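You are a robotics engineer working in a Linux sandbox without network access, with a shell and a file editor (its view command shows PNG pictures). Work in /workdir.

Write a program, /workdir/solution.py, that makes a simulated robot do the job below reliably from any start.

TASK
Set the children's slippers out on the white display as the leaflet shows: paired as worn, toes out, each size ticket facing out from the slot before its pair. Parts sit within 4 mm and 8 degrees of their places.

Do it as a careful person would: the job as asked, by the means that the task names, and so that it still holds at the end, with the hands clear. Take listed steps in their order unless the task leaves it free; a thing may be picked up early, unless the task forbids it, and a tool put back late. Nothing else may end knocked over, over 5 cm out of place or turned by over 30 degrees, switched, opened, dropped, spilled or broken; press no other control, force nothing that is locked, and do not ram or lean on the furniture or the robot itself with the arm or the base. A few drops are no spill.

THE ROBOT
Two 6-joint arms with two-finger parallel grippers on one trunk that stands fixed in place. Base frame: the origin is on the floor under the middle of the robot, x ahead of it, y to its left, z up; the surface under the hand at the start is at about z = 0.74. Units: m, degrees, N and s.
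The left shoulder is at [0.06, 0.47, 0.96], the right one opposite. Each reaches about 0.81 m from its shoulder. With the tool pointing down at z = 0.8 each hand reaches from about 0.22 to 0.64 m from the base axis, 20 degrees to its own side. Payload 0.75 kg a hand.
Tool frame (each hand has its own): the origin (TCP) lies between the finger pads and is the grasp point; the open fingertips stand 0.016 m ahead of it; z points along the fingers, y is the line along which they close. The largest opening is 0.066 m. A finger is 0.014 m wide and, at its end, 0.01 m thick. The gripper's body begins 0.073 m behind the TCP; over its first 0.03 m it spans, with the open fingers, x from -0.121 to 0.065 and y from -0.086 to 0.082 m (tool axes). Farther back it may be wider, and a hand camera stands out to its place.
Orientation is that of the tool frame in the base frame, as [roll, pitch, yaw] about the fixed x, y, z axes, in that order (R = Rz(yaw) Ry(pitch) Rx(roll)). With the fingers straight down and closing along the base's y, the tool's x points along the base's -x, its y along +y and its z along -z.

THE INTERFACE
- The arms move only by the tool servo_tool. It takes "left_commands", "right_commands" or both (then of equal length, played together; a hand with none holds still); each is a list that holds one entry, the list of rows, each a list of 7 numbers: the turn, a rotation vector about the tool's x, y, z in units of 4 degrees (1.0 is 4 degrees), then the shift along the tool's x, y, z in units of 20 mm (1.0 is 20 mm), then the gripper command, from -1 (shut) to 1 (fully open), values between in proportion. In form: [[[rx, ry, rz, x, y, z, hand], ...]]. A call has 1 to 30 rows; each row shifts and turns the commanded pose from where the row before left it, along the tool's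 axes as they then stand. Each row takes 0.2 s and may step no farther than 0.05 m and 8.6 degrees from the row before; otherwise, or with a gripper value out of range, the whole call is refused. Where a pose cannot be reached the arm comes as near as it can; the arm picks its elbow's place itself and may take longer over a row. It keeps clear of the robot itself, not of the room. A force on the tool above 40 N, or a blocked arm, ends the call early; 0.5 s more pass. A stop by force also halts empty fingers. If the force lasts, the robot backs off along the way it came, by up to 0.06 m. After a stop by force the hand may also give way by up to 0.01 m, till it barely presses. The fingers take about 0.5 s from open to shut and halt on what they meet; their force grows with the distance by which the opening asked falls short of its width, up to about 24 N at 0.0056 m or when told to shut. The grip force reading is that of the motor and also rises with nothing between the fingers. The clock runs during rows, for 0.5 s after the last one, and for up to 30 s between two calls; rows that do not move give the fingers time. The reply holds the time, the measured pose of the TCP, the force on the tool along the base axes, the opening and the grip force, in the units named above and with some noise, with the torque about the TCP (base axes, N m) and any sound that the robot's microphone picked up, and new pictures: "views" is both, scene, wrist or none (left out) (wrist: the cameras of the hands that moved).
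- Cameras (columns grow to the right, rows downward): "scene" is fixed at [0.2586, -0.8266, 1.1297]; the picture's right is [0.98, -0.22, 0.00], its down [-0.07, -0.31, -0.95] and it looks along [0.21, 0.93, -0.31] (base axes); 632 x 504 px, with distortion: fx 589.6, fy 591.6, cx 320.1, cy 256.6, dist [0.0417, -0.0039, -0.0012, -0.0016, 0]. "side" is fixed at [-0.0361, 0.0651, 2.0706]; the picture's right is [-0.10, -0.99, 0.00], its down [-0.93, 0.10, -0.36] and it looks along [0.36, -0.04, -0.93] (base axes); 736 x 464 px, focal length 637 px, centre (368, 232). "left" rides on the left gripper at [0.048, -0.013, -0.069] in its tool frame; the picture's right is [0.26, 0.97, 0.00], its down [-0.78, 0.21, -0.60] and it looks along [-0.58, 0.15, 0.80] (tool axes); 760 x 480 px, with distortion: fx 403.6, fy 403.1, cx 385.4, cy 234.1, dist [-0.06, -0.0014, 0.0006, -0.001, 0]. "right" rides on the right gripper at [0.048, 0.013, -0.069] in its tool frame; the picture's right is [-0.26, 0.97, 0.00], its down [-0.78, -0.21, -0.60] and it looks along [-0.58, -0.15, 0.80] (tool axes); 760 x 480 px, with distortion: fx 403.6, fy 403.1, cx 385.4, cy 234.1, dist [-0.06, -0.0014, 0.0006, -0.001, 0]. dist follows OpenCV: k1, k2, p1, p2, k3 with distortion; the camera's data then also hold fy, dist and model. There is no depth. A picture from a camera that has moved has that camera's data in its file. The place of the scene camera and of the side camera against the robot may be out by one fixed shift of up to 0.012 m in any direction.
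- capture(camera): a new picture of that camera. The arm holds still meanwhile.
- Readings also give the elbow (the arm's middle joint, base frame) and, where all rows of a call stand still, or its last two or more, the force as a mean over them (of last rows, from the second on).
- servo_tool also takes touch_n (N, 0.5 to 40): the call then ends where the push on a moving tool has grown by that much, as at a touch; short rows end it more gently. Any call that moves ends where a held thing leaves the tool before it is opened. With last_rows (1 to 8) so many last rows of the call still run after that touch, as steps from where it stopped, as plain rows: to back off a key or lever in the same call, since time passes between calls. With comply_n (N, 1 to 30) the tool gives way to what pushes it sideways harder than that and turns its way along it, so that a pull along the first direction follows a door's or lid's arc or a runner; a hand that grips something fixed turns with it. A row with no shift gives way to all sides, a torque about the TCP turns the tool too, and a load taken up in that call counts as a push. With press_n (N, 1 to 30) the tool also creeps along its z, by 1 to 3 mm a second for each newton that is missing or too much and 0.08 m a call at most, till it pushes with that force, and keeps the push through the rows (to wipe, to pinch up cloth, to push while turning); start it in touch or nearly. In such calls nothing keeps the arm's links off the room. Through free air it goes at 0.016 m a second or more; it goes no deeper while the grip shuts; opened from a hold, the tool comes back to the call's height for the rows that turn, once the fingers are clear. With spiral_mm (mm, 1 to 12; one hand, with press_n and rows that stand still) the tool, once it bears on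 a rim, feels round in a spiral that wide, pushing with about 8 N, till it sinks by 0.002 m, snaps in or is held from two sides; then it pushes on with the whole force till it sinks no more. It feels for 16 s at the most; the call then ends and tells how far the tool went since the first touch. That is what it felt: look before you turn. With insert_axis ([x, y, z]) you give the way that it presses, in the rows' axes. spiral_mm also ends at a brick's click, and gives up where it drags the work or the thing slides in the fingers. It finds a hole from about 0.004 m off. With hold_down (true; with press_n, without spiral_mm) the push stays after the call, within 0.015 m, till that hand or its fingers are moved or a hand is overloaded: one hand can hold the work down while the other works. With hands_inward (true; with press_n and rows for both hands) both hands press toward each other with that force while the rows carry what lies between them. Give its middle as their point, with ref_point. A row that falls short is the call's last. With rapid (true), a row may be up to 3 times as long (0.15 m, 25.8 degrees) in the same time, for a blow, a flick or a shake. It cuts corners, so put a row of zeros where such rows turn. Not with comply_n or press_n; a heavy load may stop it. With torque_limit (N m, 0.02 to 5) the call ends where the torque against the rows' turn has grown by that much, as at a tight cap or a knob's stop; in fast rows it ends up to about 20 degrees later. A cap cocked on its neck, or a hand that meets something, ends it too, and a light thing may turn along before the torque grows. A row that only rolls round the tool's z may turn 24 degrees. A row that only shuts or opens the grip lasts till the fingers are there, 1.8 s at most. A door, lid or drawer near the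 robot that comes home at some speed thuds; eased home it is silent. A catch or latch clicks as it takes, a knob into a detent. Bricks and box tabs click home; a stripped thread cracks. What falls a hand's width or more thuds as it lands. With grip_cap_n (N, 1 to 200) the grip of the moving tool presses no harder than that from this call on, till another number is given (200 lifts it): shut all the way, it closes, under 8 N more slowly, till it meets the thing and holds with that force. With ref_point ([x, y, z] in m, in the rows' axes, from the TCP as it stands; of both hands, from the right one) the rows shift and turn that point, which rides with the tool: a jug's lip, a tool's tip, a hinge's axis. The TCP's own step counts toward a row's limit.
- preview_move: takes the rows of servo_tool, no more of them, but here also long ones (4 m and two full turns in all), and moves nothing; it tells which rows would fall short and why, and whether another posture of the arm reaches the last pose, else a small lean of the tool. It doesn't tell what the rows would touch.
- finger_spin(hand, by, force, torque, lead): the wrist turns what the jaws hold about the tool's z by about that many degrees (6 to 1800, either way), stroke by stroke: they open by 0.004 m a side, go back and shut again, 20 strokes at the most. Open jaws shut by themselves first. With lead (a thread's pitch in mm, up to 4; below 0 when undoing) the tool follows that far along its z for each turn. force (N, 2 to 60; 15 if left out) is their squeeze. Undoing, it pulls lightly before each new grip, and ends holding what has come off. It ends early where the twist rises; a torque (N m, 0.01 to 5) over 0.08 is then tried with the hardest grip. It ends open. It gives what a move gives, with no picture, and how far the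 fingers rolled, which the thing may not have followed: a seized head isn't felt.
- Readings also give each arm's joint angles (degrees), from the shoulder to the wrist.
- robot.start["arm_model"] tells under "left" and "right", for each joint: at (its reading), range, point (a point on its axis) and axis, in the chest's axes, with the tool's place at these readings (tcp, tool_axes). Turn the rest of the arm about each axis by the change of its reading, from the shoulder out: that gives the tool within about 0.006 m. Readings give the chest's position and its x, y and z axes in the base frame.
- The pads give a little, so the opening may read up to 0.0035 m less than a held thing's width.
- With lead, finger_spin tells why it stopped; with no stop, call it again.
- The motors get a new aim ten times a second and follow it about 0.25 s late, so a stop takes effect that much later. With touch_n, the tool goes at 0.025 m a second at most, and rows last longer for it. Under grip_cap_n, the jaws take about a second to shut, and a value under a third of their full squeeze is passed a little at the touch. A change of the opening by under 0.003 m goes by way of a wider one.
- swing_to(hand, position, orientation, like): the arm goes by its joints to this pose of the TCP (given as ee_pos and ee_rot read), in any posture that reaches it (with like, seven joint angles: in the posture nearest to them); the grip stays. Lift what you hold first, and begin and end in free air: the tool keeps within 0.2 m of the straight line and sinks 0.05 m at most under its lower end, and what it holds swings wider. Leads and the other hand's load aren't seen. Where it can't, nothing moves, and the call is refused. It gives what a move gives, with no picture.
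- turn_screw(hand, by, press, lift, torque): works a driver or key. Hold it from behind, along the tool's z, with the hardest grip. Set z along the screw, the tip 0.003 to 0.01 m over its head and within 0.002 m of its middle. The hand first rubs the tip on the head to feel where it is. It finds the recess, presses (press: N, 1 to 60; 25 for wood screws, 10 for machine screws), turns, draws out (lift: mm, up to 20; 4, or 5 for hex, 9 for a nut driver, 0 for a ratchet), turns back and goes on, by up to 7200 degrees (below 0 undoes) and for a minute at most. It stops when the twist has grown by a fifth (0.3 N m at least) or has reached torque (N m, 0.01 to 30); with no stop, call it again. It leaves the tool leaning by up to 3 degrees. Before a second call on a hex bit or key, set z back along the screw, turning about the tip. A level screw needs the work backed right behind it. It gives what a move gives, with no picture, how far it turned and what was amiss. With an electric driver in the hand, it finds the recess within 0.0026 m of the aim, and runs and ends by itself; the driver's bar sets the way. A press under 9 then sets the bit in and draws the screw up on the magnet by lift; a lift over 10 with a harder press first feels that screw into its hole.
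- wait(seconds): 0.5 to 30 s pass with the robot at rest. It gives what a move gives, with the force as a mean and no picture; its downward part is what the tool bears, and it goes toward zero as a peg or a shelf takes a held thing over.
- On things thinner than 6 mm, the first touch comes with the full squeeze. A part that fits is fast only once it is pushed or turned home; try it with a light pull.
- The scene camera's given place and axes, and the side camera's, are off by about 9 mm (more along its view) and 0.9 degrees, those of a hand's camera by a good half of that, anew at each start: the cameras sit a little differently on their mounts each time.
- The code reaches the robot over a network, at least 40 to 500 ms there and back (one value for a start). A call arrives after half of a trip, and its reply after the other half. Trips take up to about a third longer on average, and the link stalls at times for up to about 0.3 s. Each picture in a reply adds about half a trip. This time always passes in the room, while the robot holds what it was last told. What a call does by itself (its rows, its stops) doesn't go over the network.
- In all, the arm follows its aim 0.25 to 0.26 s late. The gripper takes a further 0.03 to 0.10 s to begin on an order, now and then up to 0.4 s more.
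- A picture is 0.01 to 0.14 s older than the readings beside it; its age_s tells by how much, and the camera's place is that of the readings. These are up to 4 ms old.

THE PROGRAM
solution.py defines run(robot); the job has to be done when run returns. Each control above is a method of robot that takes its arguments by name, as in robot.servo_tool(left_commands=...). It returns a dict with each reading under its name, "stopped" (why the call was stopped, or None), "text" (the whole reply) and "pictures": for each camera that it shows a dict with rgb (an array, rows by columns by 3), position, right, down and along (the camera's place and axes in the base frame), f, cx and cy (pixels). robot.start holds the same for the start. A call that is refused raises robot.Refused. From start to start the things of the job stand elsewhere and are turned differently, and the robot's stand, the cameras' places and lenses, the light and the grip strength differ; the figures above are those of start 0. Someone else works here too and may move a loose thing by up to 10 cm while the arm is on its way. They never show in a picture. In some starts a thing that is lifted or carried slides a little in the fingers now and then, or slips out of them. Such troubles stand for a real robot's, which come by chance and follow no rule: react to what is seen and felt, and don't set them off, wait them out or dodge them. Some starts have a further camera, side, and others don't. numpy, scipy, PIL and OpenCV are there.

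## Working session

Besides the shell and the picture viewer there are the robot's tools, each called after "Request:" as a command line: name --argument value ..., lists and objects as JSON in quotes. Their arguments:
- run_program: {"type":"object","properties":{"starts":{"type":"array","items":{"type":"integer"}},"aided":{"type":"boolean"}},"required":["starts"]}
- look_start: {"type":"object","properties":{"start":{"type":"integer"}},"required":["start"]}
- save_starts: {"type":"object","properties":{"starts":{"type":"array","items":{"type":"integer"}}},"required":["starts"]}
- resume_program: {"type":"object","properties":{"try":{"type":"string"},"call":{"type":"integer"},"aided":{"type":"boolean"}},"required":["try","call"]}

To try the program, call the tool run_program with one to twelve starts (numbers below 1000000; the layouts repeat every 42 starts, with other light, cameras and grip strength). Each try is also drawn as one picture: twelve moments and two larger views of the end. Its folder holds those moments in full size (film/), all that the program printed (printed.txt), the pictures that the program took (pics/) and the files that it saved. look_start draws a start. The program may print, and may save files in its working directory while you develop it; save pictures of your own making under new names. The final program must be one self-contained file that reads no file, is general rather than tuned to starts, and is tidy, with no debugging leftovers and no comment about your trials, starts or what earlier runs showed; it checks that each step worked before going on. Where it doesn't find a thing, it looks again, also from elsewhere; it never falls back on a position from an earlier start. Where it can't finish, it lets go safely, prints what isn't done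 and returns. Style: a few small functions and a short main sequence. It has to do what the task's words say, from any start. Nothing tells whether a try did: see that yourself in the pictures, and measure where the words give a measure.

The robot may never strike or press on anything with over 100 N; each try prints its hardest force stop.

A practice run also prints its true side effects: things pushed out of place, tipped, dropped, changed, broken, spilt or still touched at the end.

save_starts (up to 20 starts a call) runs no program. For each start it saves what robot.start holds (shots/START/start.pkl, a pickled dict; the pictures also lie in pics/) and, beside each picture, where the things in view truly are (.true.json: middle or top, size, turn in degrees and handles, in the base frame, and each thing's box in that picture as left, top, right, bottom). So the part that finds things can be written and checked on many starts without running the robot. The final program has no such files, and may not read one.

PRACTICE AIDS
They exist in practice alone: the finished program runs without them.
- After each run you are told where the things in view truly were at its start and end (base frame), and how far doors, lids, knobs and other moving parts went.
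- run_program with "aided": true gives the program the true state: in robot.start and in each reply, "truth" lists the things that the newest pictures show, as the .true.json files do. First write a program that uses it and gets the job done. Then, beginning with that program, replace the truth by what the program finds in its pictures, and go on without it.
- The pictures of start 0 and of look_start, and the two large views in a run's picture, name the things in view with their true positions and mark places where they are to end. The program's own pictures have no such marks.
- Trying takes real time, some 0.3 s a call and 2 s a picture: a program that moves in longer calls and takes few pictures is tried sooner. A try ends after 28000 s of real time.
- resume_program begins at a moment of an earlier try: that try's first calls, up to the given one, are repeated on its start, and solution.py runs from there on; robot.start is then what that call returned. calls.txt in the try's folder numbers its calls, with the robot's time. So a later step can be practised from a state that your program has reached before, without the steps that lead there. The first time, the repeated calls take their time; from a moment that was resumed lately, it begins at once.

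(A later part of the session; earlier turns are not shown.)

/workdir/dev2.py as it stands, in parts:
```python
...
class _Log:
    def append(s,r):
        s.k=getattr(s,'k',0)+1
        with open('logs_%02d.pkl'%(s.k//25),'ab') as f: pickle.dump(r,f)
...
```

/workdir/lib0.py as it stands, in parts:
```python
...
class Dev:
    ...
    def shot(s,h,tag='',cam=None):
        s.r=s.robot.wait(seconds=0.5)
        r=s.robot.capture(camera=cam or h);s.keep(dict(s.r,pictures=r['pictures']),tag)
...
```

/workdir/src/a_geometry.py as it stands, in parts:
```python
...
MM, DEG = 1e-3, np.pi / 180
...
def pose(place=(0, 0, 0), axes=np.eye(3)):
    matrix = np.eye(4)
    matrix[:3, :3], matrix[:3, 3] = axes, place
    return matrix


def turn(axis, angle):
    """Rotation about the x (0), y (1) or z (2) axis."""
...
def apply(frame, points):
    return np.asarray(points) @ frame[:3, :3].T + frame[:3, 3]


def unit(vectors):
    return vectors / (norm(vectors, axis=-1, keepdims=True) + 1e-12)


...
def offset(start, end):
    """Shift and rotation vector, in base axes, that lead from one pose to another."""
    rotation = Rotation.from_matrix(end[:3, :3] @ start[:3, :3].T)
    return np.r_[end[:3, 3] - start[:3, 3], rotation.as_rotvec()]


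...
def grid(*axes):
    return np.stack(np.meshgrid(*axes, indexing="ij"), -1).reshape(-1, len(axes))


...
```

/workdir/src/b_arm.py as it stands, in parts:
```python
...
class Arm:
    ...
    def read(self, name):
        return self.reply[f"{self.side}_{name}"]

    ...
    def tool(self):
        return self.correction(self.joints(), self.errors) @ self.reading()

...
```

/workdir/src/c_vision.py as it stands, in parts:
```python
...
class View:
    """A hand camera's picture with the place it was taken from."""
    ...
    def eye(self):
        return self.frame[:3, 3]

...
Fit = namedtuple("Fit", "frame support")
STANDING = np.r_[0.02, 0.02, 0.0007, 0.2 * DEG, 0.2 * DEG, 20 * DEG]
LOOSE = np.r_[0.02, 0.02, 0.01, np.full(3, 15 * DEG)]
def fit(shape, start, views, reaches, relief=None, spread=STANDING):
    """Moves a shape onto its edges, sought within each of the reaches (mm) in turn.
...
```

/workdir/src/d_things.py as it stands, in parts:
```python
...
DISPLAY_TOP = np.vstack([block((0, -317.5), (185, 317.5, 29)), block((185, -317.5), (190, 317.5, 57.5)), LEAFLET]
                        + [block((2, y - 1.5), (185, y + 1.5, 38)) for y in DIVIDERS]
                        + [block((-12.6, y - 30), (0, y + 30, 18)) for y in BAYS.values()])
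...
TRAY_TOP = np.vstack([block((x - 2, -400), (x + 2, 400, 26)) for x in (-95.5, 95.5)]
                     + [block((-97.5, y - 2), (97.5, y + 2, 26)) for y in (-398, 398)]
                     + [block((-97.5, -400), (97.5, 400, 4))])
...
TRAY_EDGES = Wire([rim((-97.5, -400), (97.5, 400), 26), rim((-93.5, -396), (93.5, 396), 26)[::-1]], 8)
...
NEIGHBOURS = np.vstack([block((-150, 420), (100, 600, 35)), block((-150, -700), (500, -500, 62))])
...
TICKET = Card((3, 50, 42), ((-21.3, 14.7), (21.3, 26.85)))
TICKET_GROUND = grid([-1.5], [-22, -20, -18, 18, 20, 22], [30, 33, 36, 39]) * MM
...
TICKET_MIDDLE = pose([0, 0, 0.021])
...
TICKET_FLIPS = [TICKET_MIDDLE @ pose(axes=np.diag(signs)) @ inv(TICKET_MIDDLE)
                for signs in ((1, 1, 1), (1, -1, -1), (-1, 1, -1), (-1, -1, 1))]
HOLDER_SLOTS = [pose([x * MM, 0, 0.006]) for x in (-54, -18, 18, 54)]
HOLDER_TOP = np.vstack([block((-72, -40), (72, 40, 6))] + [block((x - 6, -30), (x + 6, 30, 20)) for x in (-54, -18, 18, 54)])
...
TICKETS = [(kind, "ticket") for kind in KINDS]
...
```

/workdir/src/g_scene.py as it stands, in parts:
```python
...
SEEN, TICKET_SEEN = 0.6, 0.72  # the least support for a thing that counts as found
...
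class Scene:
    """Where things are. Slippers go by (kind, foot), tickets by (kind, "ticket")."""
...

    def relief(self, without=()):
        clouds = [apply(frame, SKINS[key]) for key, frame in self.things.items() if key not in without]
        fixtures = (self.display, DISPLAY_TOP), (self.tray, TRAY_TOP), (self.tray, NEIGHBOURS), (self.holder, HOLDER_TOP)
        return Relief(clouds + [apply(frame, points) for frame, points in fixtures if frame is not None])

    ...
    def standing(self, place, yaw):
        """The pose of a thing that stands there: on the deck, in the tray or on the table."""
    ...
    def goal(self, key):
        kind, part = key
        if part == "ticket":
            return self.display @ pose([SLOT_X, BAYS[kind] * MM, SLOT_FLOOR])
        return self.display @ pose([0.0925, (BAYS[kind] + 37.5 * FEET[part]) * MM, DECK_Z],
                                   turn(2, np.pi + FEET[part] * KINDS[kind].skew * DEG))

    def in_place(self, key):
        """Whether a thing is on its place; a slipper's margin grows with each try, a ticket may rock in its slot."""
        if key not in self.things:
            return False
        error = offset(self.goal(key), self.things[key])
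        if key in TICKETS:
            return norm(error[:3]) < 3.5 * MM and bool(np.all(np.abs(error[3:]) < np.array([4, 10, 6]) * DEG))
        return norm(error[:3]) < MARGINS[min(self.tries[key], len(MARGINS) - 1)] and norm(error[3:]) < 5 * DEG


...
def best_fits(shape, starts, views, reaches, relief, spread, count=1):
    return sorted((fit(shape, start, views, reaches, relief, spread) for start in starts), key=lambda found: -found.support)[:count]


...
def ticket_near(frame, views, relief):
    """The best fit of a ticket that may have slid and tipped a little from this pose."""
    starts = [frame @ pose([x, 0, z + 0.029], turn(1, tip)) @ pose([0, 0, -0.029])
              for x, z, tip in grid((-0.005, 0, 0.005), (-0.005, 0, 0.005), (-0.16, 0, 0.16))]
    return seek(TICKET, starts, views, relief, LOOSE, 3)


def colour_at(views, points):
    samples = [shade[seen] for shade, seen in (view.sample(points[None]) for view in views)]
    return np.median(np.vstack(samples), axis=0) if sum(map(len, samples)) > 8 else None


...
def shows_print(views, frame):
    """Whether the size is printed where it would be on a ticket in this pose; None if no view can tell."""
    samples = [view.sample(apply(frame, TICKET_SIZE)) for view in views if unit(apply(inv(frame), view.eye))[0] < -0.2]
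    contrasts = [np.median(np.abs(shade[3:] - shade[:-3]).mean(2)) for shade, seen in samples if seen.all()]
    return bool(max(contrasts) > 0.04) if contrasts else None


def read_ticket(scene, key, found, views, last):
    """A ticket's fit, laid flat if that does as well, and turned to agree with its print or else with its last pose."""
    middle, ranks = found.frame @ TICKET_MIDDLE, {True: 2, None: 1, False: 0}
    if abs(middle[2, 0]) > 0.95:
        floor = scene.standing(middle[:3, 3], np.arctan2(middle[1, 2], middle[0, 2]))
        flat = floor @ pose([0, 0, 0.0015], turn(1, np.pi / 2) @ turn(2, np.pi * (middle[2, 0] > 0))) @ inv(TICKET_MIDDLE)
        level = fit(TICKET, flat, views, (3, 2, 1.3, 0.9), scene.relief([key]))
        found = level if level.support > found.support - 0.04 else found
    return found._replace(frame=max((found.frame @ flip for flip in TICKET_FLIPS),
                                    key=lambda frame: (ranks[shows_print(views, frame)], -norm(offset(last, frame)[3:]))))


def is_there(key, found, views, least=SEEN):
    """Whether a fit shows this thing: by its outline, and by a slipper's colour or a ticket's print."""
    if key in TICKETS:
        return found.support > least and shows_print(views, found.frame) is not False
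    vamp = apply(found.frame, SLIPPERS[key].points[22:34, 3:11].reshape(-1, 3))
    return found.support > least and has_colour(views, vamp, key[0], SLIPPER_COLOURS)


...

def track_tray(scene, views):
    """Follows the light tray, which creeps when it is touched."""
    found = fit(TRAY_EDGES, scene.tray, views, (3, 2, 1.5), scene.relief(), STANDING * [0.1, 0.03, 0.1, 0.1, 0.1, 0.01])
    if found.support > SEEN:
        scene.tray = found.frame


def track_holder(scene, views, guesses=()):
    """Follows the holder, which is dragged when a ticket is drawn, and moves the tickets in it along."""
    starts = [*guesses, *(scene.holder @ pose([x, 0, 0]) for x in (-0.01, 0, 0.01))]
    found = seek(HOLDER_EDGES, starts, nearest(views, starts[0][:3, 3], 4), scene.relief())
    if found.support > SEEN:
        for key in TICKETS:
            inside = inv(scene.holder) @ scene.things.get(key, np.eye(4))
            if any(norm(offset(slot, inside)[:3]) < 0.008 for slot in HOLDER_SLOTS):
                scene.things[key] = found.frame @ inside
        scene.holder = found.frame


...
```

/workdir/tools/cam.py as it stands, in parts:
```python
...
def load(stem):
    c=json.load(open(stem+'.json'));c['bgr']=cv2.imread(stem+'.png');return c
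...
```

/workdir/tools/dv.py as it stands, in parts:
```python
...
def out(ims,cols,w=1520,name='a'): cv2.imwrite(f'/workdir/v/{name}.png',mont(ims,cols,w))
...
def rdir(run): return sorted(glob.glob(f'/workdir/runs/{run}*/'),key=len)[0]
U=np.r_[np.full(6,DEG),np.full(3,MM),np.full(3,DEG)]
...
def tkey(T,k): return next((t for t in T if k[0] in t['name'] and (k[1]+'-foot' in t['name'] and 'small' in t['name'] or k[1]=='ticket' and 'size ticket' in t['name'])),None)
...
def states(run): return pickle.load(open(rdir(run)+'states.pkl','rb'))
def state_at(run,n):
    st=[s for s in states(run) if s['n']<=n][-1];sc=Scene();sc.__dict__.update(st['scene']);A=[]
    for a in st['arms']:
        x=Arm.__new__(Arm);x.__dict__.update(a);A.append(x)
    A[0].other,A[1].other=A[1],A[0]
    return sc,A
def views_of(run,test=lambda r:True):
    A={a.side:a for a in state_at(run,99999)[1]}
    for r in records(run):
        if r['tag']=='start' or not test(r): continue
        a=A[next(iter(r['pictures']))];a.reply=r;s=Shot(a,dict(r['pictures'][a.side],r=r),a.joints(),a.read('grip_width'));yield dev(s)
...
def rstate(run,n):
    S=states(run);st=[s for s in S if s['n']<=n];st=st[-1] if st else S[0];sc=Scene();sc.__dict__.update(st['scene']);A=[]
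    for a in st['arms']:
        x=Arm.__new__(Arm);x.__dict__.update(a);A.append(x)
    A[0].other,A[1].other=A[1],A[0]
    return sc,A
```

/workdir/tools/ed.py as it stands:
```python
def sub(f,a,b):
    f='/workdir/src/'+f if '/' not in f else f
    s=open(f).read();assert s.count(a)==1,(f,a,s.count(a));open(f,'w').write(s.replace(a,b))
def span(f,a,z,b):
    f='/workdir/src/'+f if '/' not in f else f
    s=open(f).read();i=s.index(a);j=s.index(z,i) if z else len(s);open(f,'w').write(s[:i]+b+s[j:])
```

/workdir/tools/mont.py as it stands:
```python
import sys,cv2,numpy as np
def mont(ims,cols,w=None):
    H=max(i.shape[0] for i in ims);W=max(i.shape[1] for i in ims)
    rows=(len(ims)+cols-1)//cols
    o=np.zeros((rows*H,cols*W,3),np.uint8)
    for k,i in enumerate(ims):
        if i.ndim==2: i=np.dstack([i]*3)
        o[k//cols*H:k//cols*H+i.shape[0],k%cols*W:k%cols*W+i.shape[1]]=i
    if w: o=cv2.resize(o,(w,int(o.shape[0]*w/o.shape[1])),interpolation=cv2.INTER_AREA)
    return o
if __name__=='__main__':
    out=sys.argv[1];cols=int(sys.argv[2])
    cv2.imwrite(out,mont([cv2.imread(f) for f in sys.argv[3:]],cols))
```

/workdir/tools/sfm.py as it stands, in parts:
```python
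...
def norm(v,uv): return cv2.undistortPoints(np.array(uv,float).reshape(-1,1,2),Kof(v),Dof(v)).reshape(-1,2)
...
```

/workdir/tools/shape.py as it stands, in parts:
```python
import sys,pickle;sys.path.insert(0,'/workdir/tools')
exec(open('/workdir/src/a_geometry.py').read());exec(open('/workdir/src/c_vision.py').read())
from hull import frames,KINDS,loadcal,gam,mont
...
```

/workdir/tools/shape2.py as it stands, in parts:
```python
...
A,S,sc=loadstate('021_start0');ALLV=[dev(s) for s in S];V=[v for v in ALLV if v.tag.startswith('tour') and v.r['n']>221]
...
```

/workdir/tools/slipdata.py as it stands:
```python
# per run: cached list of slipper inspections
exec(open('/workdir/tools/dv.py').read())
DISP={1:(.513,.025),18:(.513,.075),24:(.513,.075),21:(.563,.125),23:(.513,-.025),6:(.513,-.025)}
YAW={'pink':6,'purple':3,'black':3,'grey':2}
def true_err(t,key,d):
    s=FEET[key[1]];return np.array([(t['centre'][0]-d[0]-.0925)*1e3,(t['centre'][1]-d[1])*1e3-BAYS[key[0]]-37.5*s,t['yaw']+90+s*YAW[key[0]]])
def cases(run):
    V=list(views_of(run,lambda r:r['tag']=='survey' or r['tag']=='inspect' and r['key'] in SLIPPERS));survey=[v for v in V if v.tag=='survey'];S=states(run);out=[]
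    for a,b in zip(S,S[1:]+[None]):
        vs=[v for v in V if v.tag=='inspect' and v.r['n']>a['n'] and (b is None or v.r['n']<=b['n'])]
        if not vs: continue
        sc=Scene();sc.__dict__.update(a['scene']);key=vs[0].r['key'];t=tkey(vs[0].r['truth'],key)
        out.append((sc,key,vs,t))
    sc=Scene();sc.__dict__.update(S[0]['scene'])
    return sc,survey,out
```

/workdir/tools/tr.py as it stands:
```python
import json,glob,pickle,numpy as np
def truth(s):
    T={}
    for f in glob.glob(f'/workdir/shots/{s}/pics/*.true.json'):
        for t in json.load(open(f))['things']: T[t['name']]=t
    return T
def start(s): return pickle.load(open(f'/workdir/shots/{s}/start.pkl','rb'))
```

View /workdir/v/s21_a.png

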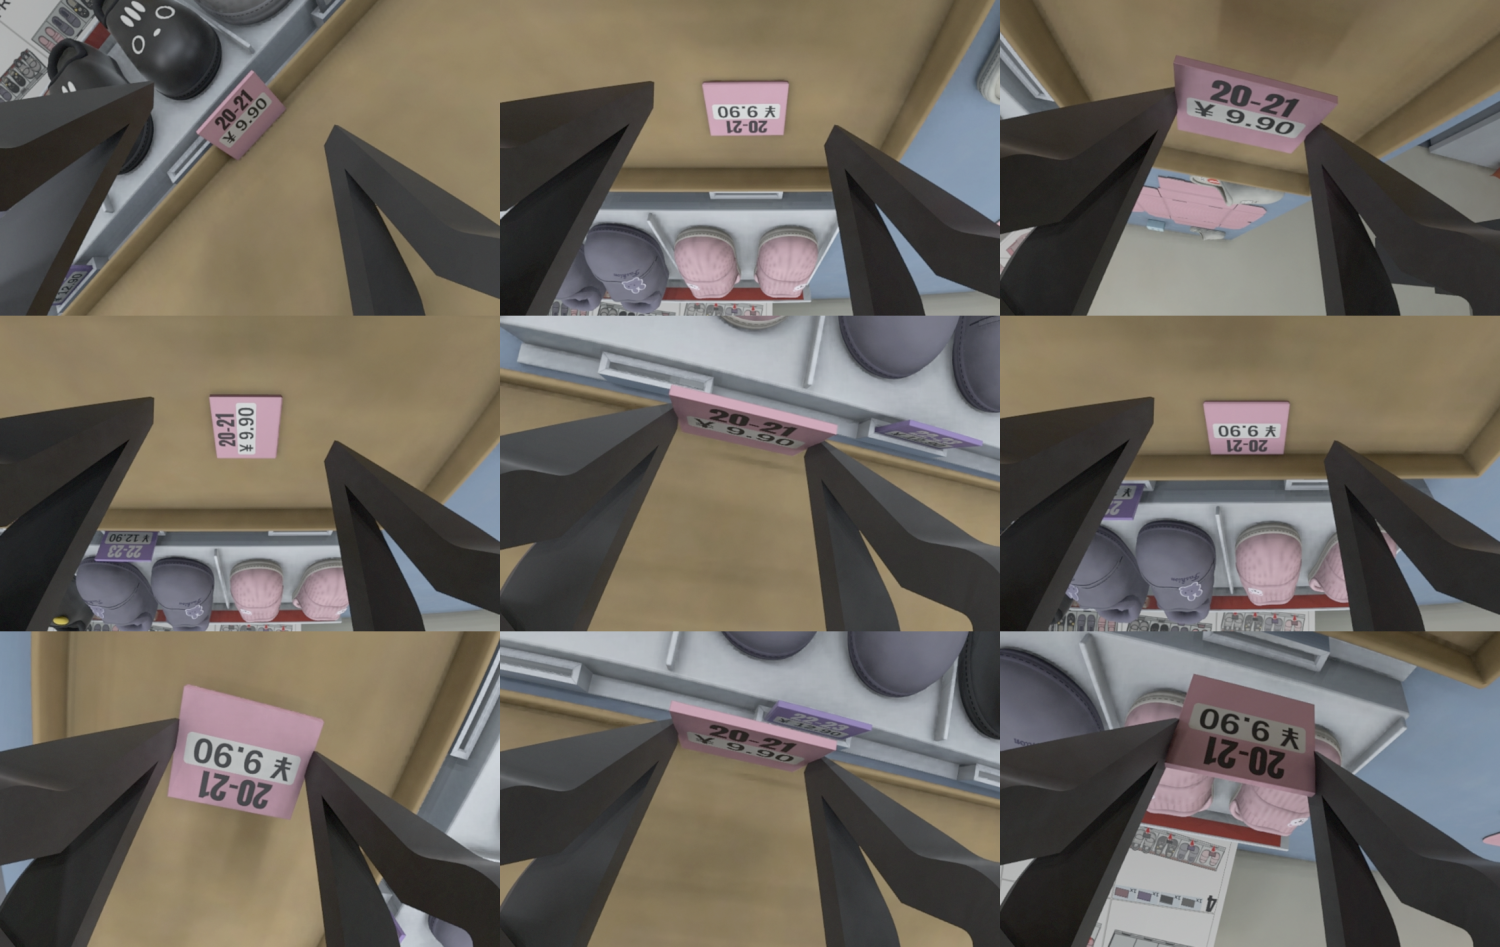

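```bash
cd /workdir
cat > /tmp/t7.py <<'E'
exec(open('/workdir/tools/dv.py').read())
for run in ['028_start%d'%s for s in (1,18,24,21,23,6)]:
    M=pickle.load(open(rdir(run)+'moves.pkl','rb'));L=[l.split() for l in open(rdir(run)+'notes.txt') if ' carry ' in l];o=[]
    for w in L:
        if w[3][2]!='T': continue
        ms=[m for m in M if m['n']>int(w[0])];i=next(i for i,m in enumerate(ms) if not m['way'] and abs(m['width']-.049)<.003)
        g=ms[i];goal=ms[i-1]['way'][-1];e=offset(goal,g['tool'])/U[6:]
        o.append('%s%s %s(%.1f,%.1f,%.1f)'%(w[3][:2],w[4][0],w[5][:-2],*e[:3]))
    print(run,' '.join(o))
E
python3 /tmp/t7.py
cat > /tmp/g0.py <<'E'
exec(open('/workdir/tools/slipdata.py').read())
G=[]
for s in map(int,sys.argv[1:]):
    run='028_start%d'%s;sc0,_=state_at(run,0) if 0 else rstate(run,0);X=sc0.display@inv(pose([*DISP[s],.74]))
    for v in views_of(run,lambda r:r['tag']=='gauge_ticket'):
        t=tkey(v.r['truth'],v.r['key'])
        if t is None: continue
        c=apply(X,t['centre']);cand=[]
        for a,f in grid(np.arange(0,360,10)*DEG,(0,np.pi)):
            fr=pose(c,v.tool[:3,:3]@turn(1,a)@turn(2,f))@inv(TICKET_MIDDLE)
            if abs(np.degrees(np.arccos(fr[2,2]))-t['tilt'])<8 and abs((np.degrees(np.arctan2(fr[0,1],-fr[1,1]))+90-t['yaw']+180)%360-180)<200: cand.append(fr)
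        sc,_=rstate(run,v.r['n']);rel=sc.relief([v.r['key']])
        fs=[f for f in best_fits(TICKET,cand,[v],(3,2,1.3,.9),rel,LOOSE,9) if shows_print([v],f.frame) is not False and unit(apply(inv(f.frame),v.eye))[0]<0]
        f=fs[0];e=((f.frame@TICKET_MIDDLE)[:3,3]-c)*1e3
        G.append(dict(s=s,n=v.r['n'],key=v.r['key'],pic={k:x for k,x in v.shot.picture.items() if k!='r'},frame=v.frame,tool=v.tool,free=v.free,white=v.shot.arm.white,ref=f.frame,sup=f.support,e=e,tilt=np.degrees(np.arccos(f.frame[2,2]))-t['tilt'],scene=sc.__dict__))
pickle.dump(G,open('/workdir/gauge_%s.pkl'%sys.argv[1],'wb'))
print(len(G),'support',np.percentile([g['sup'] for g in G],[0,10,50]),'err',np.abs([g['e'] for g in G]).max(0),np.mean([g['e'] for g in G],0),[(g['s'],g['n'],round(g['sup'],2),g['e'].round(1),round(g['tilt'])) for g in G if norm(g['e'])>2.5 or abs(g['tilt'])>3 or g['sup']<.7])
E
export OMP_NUM_THREADS=1; (python3 /tmp/g0.py 1 18 6 & python3 /tmp/g0.py 24 21 23; wait)
```

```text
028_start1 pur -35(-0.1,1.6,-2.6) pul -30(0.2,2.0,-1.6) grr -25(0.8,-1.1,-2.5) pir -35(1.9,-0.6,-0.3) pil -30(0.1,-0.5,-4.7) blr -40(0.5,-0.3,-3.4)
028_start18 pur -35(1.2,1.1,-0.5) pul -35(-0.4,1.5,-3.4) grr -25(1.1,-0.1,-1.6) pir -35(-0.5,-0.2,-2.8) pil -35(-0.3,-0.4,-4.3) blr -35(-0.4,-0.8,-2.7)
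028_start24 pur -30(-0.2,-0.8,-0.6) pul -35(-0.4,0.4,-3.1) grr -25(0.9,-0.1,-2.3) pir -30(0.3,-0.2,-1.3) pil -35(0.7,-0.0,-2.4) blr -35(0.6,-0.0,-0.4)
028_start21 pur -45(0.0,0.6,0.2) pul -45(-0.0,-1.3,-1.5) grr -25(-0.4,0.4,-2.5) pir -50(1.0,-0.4,0.1) pil -40(-2.4,1.1,-5.4) pil -60(0.5,-0.4,3.9) pil -45(1.1,-1.2,4.9) pil -75(0.7,0.3,4.7) pil -45(-0.0,-1.4,4.9) pil -25(0.6,-0.8,-1.6) blr -45(0.5,-0.2,-0.4) bll -45(1.1,-0.1,-1.8)
028_start23 pur -30(-1.1,0.1,-1.5) pul -30(0.5,0.3,-4.4) grr -25(-1.4,0.1,-2.7) pir -30(0.6,0.2,-2.2) pil -30(0.9,0.2,-1.4) blr -40(0.1,0.4,-2.7)
028_start6 pur -25(0.4,-0.3,-1.9) pul -40(1.0,0.1,-4.5) grr -25(0.8,-0.3,-2.6) pir -35(1.0,-0.6,0.4) pil -35(-0.6,-0.2,-4.0) pil -60(0.0,0.1,-1.6) pil -30(0.1,-0.7,0.8) pil -30(0.2,0.1,0.7) pil -45(-0.0,0.8,1.3) pil -30(-0.2,-2.1,0.6) pil -30(-1.2,1.1,6.5) blr -25(-0.7,0.4,-1.6)
37 support [0.64 0.72 0.82] err [2.82 1.02 1.47] [ 0.94 -0.13  0.43] [(24, 460, np.float64(0.78), array([ 2.8, -0.4, -0. ]), 0), (24, 563, np.float64(0.68), array([1.5, 0. , 1.4]), 4), (21, 503, np.float64(0.7), array([ 1.7, -0.8,  0.1]), 4), (21, 808, np.float64(0.74), array([0.5, 0.3, 0.7]), 4), (23, 570, np.float64(0.72), array([ 1.1, -0.1, -0.5]), 4), (23, 610, np.float64(0.64), array([ 0.7, -0.7,  0.9]), 5)]
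38 support [0.55 0.68 0.84] err [2.5  1.26 1.12] [ 0.95 -0.11  0.11] [(1, 492, np.float64(0.67), array([ 0.9, -0.8,  0.6]), 5), (1, 550, np.float64(0.83), array([ 1.4, -1. , -0.1]), 3), (1, 558, np.float64(0.6), array([ 0.8, -1.3,  0.1]), -4), (18, 573, np.float64(0.68), array([ 2.5, -0.1, -0.1]), 0), (6, 571, np.float64(0.55), array([ 0.6,  0. , -0.4]), 6), (6, 636, np.float64(0.84), array([0.3, 0.5, 0.3]), 3), (6, 674, np.float64(0.82), array([ 0.6,  0.2, -0.5]), 3), (6, 708, np.float64(0.78), array([ 0.8,  0.4, -0.4]), 3), (6, 896, np.float64(0.58), array([ 0.4, -0.1, -0.5]), 2)]
```

```bash
cd /workdir && cat > /tmp/g1.py <<'E'
exec(open('/workdir/tools/dv.py').read())
PAD=pose([0.004,0,0.015])
def gauge_new(view,held,relief,W):
    pad,expected=view.tool@PAD,view.tool@held
    def rating(found):
        return found.support-np.abs(offset(np.eye(4),inv(pad)@found.frame@inv(expected)@pad))@W
    def refined(frames,reaches,count): return sorted((fit(TICKET,f,[view],reaches,relief,LOOSE) for f in frames),key=rating)[::-1][:count]
    def about(frame,shifts,swings): return [pad@pose([x,0,z],turn(1,a*DEG))@inv(pad)@frame for x,z,a in grid(shifts,shifts,swings)]
    best=refined(about(expected,(-.004,0,.004),(-8,0,8))+about(expected,[0],np.arange(-63,64,7)),(4,2.5),4)
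    best=refined([f for b in best for f in about(b.frame,[0],(-4,0,4))],(3,2,1.3,.9),2)
    best+=refined([f for b in best for f in about(b.frame,(-.0015,.0015),(-3,3))],(2,1.3,.9),1)
    return max(best,key=rating)
G=pickle.load(open('/workdir/gauge_%s.pkl'%sys.argv[1],'rb'));rng=np.random.default_rng(1);R={}
W=np.r_[8,20,8,.6,.08,.6]
for g in G:
    v=View(g['pic'],g['frame']);v.tool=g['tool'];v.free=g['free'];sc=Scene();sc.__dict__.update(g['scene']);rel=sc.relief([g['key']]);pad=v.tool@PAD
    for mode,(sx,sa) in dict(small=(.002,3),big=(.003,30)).items():
        prior=pad@pose([rng.normal()*sx,rng.normal()*.0007,rng.normal()*sx],turn(1,np.clip(rng.normal()*sa,-55,55)*DEG))@inv(pad)@g['ref']
        for nm in ('old','new'):
            if nm=='old' and mode=='big': continue
            t0=time.time();f=ticket_near(prior,[v],rel) if nm=='old' else gauge_new(v,inv(v.tool)@prior,rel,W);e=offset(g['ref'],f.frame)/U[6:]
            R.setdefault((mode,nm),[]).append((g['s'],g['n'],norm(e[:3]),norm(e[3:]),f.support,g['sup'],time.time()-t0))
for k,r in R.items():
    a=np.array(r);print(k,'foot',np.percentile(a[:,2],[50,90,100]),'ang',np.percentile(a[:,3],[50,90,100]),'sup',np.percentile(a[:,4],[0,10,50]),'t %.1f'%a[:,6].mean());print('    ',[tuple(np.round(x[:6],2).tolist()) for x in a if x[2]>2])
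E
export OMP_NUM_THREADS=1; time (python3 /tmp/g1.py 1 > /tmp/o1 & python3 /tmp/g1.py 24 >/tmp/o2; wait); cat /tmp/o1 /tmp/o2
```

```text
('small', 'old') foot [0.09 1.09 2.58] ang [0.28 2.07 7.59] sup [0.6  0.79 0.86] t 0.6
     [(1.0, 492.0, 2.32, 6.76, 0.86, 0.67), (6.0, 571.0, 2.58, 7.59, 0.84, 0.55)]
('small', 'new') foot [0.05 1.24 2.58] ang [0.18 2.59 7.56] sup [0.61 0.79 0.86] t 0.6
     [(1.0, 492.0, 2.34, 7.02, 0.86, 0.67), (6.0, 571.0, 2.58, 7.56, 0.84, 0.55)]
('big', 'new') foot [ 0.08  1.88 25.44] ang [ 0.26  4.49 53.16] sup [0.62 0.8  0.86] t 0.6
     [(1.0, 481.0, 25.44, 50.67, 0.66, 0.85), (1.0, 492.0, 2.35, 6.63, 0.86, 0.67), (1.0, 558.0, 20.14, 53.16, 0.62, 0.6), (6.0, 571.0, 2.58, 7.56, 0.84, 0.55)]
('small', 'old') foot [0.18 1.71 9.13] ang [ 0.39  4.45 17.09] sup [0.7  0.76 0.86] t 0.6
     [(23.0, 610.0, 9.13, 17.09, 0.7, 0.64), (23.0, 664.0, 2.52, 5.05, 0.87, 0.74)]
('small', 'new') foot [0.21 2.02 9.  ] ang [ 0.66  5.21 16.94] sup [0.7  0.8  0.86] t 0.6
     [(24.0, 563.0, 2.35, 5.07, 0.83, 0.68), (21.0, 808.0, 2.64, 8.5, 0.8, 0.74), (23.0, 610.0, 9.0, 16.94, 0.7, 0.64), (23.0, 664.0, 2.59, 5.42, 0.87, 0.74)]
('big', 'new') foot [ 0.52  4.18 23.02] ang [ 1.33  8.12 53.23] sup [0.62 0.73 0.86] t 0.6
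     [(24.0, 487.0, 23.02, 53.23, 0.72, 0.84), (24.0, 563.0, 2.23, 4.41, 0.84, 0.68), (21.0, 509.0, 11.53, 36.3, 0.62, 0.86), (21.0, 704.0, 10.0, 8.89, 0.67, 0.74), (21.0, 808.0, 2.4, 7.61, 0.8, 0.74), (23.0, 510.0, 6.85, 20.62, 0.65, 0.82), (23.0, 610.0, 2.38, 6.47, 0.87, 0.64), (23.0, 664.0, 2.36, 5.26, 0.87, 0.74)]
real	1m9.579s
user	2m14.301s
sys	0m0.862s
```

```bash
cd /workdir && python3 - <<'E'
s=open('/tmp/g1.py').read()
s=s.replace("best=refined(about(expected,(-.004,0,.004),(-8,0,8))+about(expected,[0],np.arange(-63,64,7)),(4,2.5),4)","best=refined(about(expected,(-.004,0,.004),np.arange(-63,64,7)),(4,2.5,1.5),5)")
s=s.replace("    for mode,","    r2=ticket_near(g['ref'],[v],rel);r3=gauge_new(v,inv(v.tool)@g['ref'],rel,W)\n    for r in (r2,r3):\n        if r.support>g['sup']+.03 and norm(offset(r.frame,g['ref'])[:3])<.005: g['ref'],g['sup']=r\n    for mode,")
s=s.replace("if nm=='old' and mode=='big': continue","if nm=='old': continue")
open('/tmp/g1.py','w').write(s)
E
export OMP_NUM_THREADS=1; time (python3 /tmp/g1.py 1 > /tmp/o1 & python3 /tmp/g1.py 24 >/tmp/o2; wait); cat /tmp/o1 /tmp/o2
```

```text
('small', 'new') foot [0.04 0.21 1.21] ang [0.15 0.83 3.07] sup [0.6  0.79 0.86] t 1.6
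     []
('big', 'new') foot [0.06 0.15 0.42] ang [0.16 0.56 1.44] sup [0.6  0.79 0.86] t 1.6
     []
('small', 'new') foot [ 0.07  0.79 17.18] ang [ 0.25  2.56 22.59] sup [0.7  0.8  0.86] t 1.6
     [(21.0, 629.0, 17.18, 22.59, 0.86, 0.76), (21.0, 808.0, 2.59, 8.23, 0.8, 0.77), (23.0, 610.0, 10.32, 10.68, 0.7, 0.87)]
('big', 'new') foot [ 0.09  0.71 17.94] ang [ 0.23  2.17 23.44] sup [0.75 0.82 0.86] t 1.6
     [(21.0, 704.0, 17.94, 23.44, 0.82, 0.74), (21.0, 808.0, 3.27, 10.86, 0.81, 0.77)]
real	3m33.403s
user	6m47.425s
sys	0m1.857s
```

```bash
cd /workdir && python3 - <<'E'
s=open('/tmp/g1.py').read()
s=s.replace("return found.support-np.abs(offset(np.eye(4),inv(pad)@found.frame@inv(expected)@pad))@W","return found.support-np.sum((offset(np.eye(4),inv(pad)@found.frame@inv(expected)@pad)/W)**2)")
s=s.replace("W=np.r_[8,20,8,.6,.08,.6]","W=np.r_[.02,.01,.02,20*DEG,180*DEG,20*DEG]")
s=s.replace("for g in G:","for g in [g for g in G for _ in range(5) if (g['s'],g['n']) in((21,629),(21,704),(21,808),(23,610))]:")
s+="""
for g in G:
    if (g['s'],g['n']) in((21,629),(21,704),(21,808),(23,610)): print(g['n'],unit(apply(inv(g['ref']@TICKET_MIDDLE),g['frame'][:3,3])))
print(np.sort([unit(apply(inv(g['ref']@TICKET_MIDDLE),g['frame'][:3,3]))[0] for g in G]))
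"""
open('/tmp/g2.py','w').write(s)
E
export OMP_NUM_THREADS=1; time python3 /tmp/g2.py 24
```

```text
('small', 'new') foot [0.11 0.27 3.38] ang [ 0.27  0.53 10.95] sup [0.75 0.75 0.76] t 1.4
     [(21.0, 808.0, 3.38, 10.95, 0.76, 0.82)]
('big', 'new') foot [ 0.1   2.5  16.44] ang [ 0.23  4.79 22.05] sup [0.75 0.76 0.8 ] t 1.4
     [(21.0, 629.0, 16.11, 19.81, 0.82, 0.76), (21.0, 629.0, 16.44, 22.05, 0.86, 0.76)]
629 [-0.28  0.1   0.95]
704 [-0.28  0.1   0.95]
808 [-0.97 -0.06  0.24]
610 [-0.79 -0.12  0.6 ]
[-0.97 -0.97 -0.95 -0.94 -0.94 -0.93 -0.91 -0.9  -0.89 -0.89 -0.88 -0.87 -0.87 -0.85 -0.85 -0.83 -0.83 -0.83 -0.82 -0.81 -0.8  -0.79 -0.79 -0.79 -0.78 -0.76
 -0.76 -0.76 -0.75 -0.75 -0.74 -0.72 -0.71 -0.7  -0.52 -0.28 -0.28]
real	1m37.459s
user	1m36.849s
sys	0m0.216s
```

```bash
cd /workdir && cat > tools/tickdata.py <<'E'
exec(open('/workdir/tools/slipdata.py').read())
def tcases(run):
    V=list(views_of(run,lambda r:r['tag']=='inspect' and r['key'] in TICKETS));S=states(run);out=[]
    for a,b in zip(S,S[1:]+[None]):
        vs=[v for v in V if v.r['n']>a['n'] and (b is None or v.r['n']<=b['n'])]
        if not vs: continue
        sc=Scene();sc.__dict__.update(a['scene']);key=vs[0].r['key'];t=next((tkey(v.r['truth'],key) for v in vs if tkey(v.r['truth'],key)),None)
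        tr=next((x for v in vs for x in v.r['truth'] if 'tray' in x['name']),None)
        out.append((sc,key,vs,t,tr))
    return out
E
cat > /tmp/e2.py <<'E'
exec(open('/workdir/tools/ed.py').read())
span('g_scene.py','def read_ticket(','def is_there(','''def resting_poses(scene, frame):
    """The poses near this one in which a ticket is seated in a slot or lies flat."""
    middle = frame @ TICKET_MIDDLE
    poses = [slot for slot in scene.slots() if norm(offset(slot @ TICKET_MIDDLE, middle)[:3]) < 0.016]
    if abs(middle[2, 0]) > 0.93:
        floor = scene.standing(middle[:3, 3], np.arctan2(middle[1, 2], middle[0, 2]))
        poses.append(floor @ pose([0, 0, 0.0015], turn(1, np.pi / 2) @ turn(2, np.pi * (middle[2, 0] > 0))) @ inv(TICKET_MIDDLE))
    return poses


def read_ticket(scene, key, found, views, last):
    """A ticket's fit, or one at rest that does nearly as well, turned to agree with its print or else its last pose."""
    ranks = {True: 2, None: 1, False: 0}
    for start in resting_poses(scene, found.frame):
        at_rest = fit(TICKET, start, views, (2.5, 1.5, 1.1, 0.9), scene.relief([key]), RESTING)
        found = max(found, Fit(at_rest.frame, at_rest.support + 0.1), key=lambda option: option.support)
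    return found._replace(frame=max((found.frame @ flip for flip in TICKET_FLIPS),
                                    key=lambda frame: (ranks[shows_print(views, frame)], -norm(offset(last, frame)[3:]))))


''')
sub('c_vision.py','LOOSE = ','RESTING = np.r_[0.002, 0.002, 0.001, 0.5 * DEG, 0.5 * DEG, 3 * DEG]\nLOOSE = ')
sub('g_scene.py','''    def in_place(self, key):''','''    def slots(self):
        return [self.holder @ slot for slot in HOLDER_SLOTS] + [self.goal(key) for key in TICKETS]

    def in_place(self, key):''')
span('g_scene.py','def track_tray(','def track_holder(','''def track_tray(scene, views):
    """Follows the light tray, which creeps when it is touched."""
    starts = [scene.tray @ pose([x * MM, 0, 0]) for x in (0, -5, 5, -10, 10, 15)]
    spread, relief = STANDING * [0.2, 0.1, 0.1, 0.1, 0.1, 0.02], scene.relief(tray=False)
    found, = best_fits(TRAY_EDGES, starts, views, (3, 2, 1.5), relief, spread)
    if found.support > SEEN:
        scene.tray = found.frame


''')
sub('g_scene.py','''    def relief(self, without=()):''','''    def relief(self, without=(), tray=True):''')
sub('g_scene.py','''fixtures = (self.display, DISPLAY_TOP), (self.tray, TRAY_TOP), (self.tray, NEIGHBOURS), (self.holder, HOLDER_TOP)''','''fixtures = [(self.display, DISPLAY_TOP), (self.tray, NEIGHBOURS), (self.holder, HOLDER_TOP)] + [(self.tray, TRAY_TOP)] * tray''')
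E
python3 /tmp/e2.py
cat > /tmp/t8.py <<'E'
exec(open('/workdir/tools/tickdata.py').read())
R=[]
for s in map(int,sys.argv[1:]):
    run='028_start%d'%s;sc0,_=rstate(run,0);X=sc0.display@inv(pose([*DISP[s],.74]));tray=sc0.tray
    for sc,key,vs,t,tr in tcases(run):
        sc.tray=tray;track_holder(sc,vs);track_tray(sc,vs);tray=sc.tray;last=sc.things[key];rel=sc.relief([key])
        free=ticket_near(last,vs,rel);f=read_ticket(sc,key,free,vs,last);c=apply(X,t['centre'])
        E=lambda fr:np.r_[((fr@TICKET_MIDDLE)[:3,3]-c)*1e3,np.degrees(np.arccos(fr[2,2]))-t['tilt']]
        te=None if tr is None else (apply(inv(tray),apply(X,pose([*tr['centre'][:2],.74],turn(2,np.radians(tr['yaw']+90)))[:3,3]))[0]*1e3)
        r=dict(s=s,n=vs[0].r['n'],key=key,free=E(free.frame),new=E(f.frame),sf=free.support,sn=f.support,nz=abs(f.frame[2,0]),col=colour_at(vs,apply(f.frame,TICKET_GROUND)),tilt=t['tilt'],te=te,slot=norm(offset(sc.goal(key),f.frame)[:3])<.01,err=offset(sc.goal(key),f.frame)/U[6:])
        if r['slot']:
            d=sc.display;w=[]
            for dz,dr in((-.003,0),(-.002,5)):
                sc.display=sc.goal(key)@pose([0,0,dz],turn(0,dr*DEG))@inv(sc.goal(key))@d;sc.things[key]=read_ticket(sc,key,free,vs,last).frame;w.append(sc.in_place(key));sc.display=d
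            r['wedged']=w
        R.append(r)
pickle.dump(R,open('/tmp/tk%s.pkl'%sys.argv[1],'wb'))
E
cat > /tmp/t9.py <<'E'
import pickle,glob,numpy as np
np.set_printoptions(precision=1,suppress=True,linewidth=170)
R=sum((pickle.load(open(f,'rb')) for f in glob.glob('/tmp/tk*.pkl')),[]);print(len(R))
for nm,rs in(('slot',[r for r in R if r['slot']]),('holder',[r for r in R if not r['slot'] and r['tilt']<6]),('other',[r for r in R if r['tilt']>=6])):
    for m,sp in(('free','sf'),('new','sn')):
        E=np.array([r[m] for r in rs]);print(nm,len(rs),m,'mean',E.mean(0),'sd',E.std(0),'max',np.abs(E).max(0),'sup',np.percentile([r[sp] for r in rs],[0,10,50]).round(2).tolist())
print([(r['s'],r['n'],r['new'],round(r['sn'],2)) for r in R if np.linalg.norm(r['new'][:3])>3 or abs(r['new'][3])>4 or r['sn']<.75])
print('wedged passes',np.sum([r['wedged'] for r in R if r['slot']],0),'slot err max',np.abs([r['err'] for r in R if r['slot']]).max(0))
te=[(r['s'],r['n'],round(r['te'],1)) for r in R if r['te'] is not None];print('tray',np.std([t[2] for t in te]),np.mean([t[2] for t in te]),[t for t in te if abs(t[2])>2.5])
np.set_printoptions(precision=2)
for k in('pink','purple','black','grey'):
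    for lo,hi in((0,.1),(.1,.4),(.4,.9),(.9,1.1)):
        C=np.array([r['col'] for r in R if r['key'][0]==k and lo<=r['nz']<hi and r['col'] is not None])
        if len(C): print(k,lo,len(C),C.mean(0),'light',C.mean(1).min().round(2),C.mean(1).max().round(2))
E
export OMP_NUM_THREADS=1; time (python3 /tmp/t8.py 1 18 6 & python3 /tmp/t8.py 24 21 23; wait); python3 /tmp/t9.py
```

```text
118
slot 58 free mean [ 0.3 -0.2  0.7  9.4] sd [ 1.6  0.5  2.  33.6] max [ 10.5   2.3  13.3 178.2] sup [0.68, 0.77, 0.87]
slot 58 new mean [ 0.5 -0.2  0.1 -0.2] sd [0.3 0.4 0.5 0.8] max [1.2 1.1 1.3 2.5] sup [0.8, 0.84, 0.94]
holder 27 free mean [-0.9 -0.2  1.   7.2] sd [ 3.4  2.2  2.4 29.2] max [ 13.7   8.7   9.8 152.6] sup [0.7, 0.83, 0.9]
holder 27 new mean [-0.7 -0.2  0.5  6.3] sd [ 3.5  2.2  2.5 29.4] max [ 13.7   8.7   9.8 152.6] sup [0.7, 0.87, 0.94]
other 33 free mean [ 1.5  0.5  1.3 -6.5] sd [ 4.7  2.9  4.4 19.6] max [27.7 16.4 20.6 83.7] sup [0.45, 0.88, 0.93]
other 33 new mean [ 1.5  0.5  1.3 -6.5] sd [ 4.7  2.9  4.4 19.6] max [27.7 16.4 20.6 83.7] sup [0.45, 0.88, 0.93]
[(21, 522, array([ 2.8, -0.3, -1.2,  0. ]), np.float64(0.95)), (21, 643, array([ 27.7,  16.4,  15.6, -80.2]), np.float64(0.45)), (6, 717, array([ 0.8,  0.2,  0.5, -4.1]), np.float64(0.94)), (6, 749, array([  0.4,   0.1,   0.8, -22.2]), np.float64(0.63)), (6, 856, array([  3. ,   2. ,  20.6, -83.7]), np.float64(0.54)), (6, 1117, array([-13.7,  -8.7,   8.4,  32.8]), np.float64(0.7)), (6, 1161, array([-11.4,   6.8,   9.8, 152.6]), np.float64(0.75))]
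wedged passes [31  4] slot err max [1.8 0.8 1.3 1.9 5.7 0.6]
tray 1.1865469833299043 -0.07951807228915667 [(6, 793, np.float64(3.4)), (6, 799, np.float64(3.4)), (6, 822, np.float64(3.4)), (6, 828, np.float64(3.4))]
pink 0 18 [-0.57 -0.9  -0.85] light -0.84 -0.57
pink 0.1 9 [-0.49 -0.8  -0.81] light -1.05 -0.61
pink 0.4 10 [-0.08 -0.4  -0.32] light -0.29 -0.19
pink 0.9 5 [-0.   -0.31 -0.22] light -0.42 -0.09
purple 0 28 [-1.   -1.19 -0.87] light -1.14 -0.74
purple 0.1 6 [-0.8  -1.02 -0.69] light -0.88 -0.81
purple 0.4 2 [-0.65 -0.81 -1.12] light -1.11 -0.61
black 0 20 [-1.65 -1.71 -1.73] light -1.81 -1.53
black 0.1 2 [-1.64 -1.71 -1.71] light -1.7 -1.67
grey 0 18 [-0.92 -0.95 -0.98] light -1.16 -0.79
real	1m31.809s
user	2m42.440s
sys	0m7.107s
```

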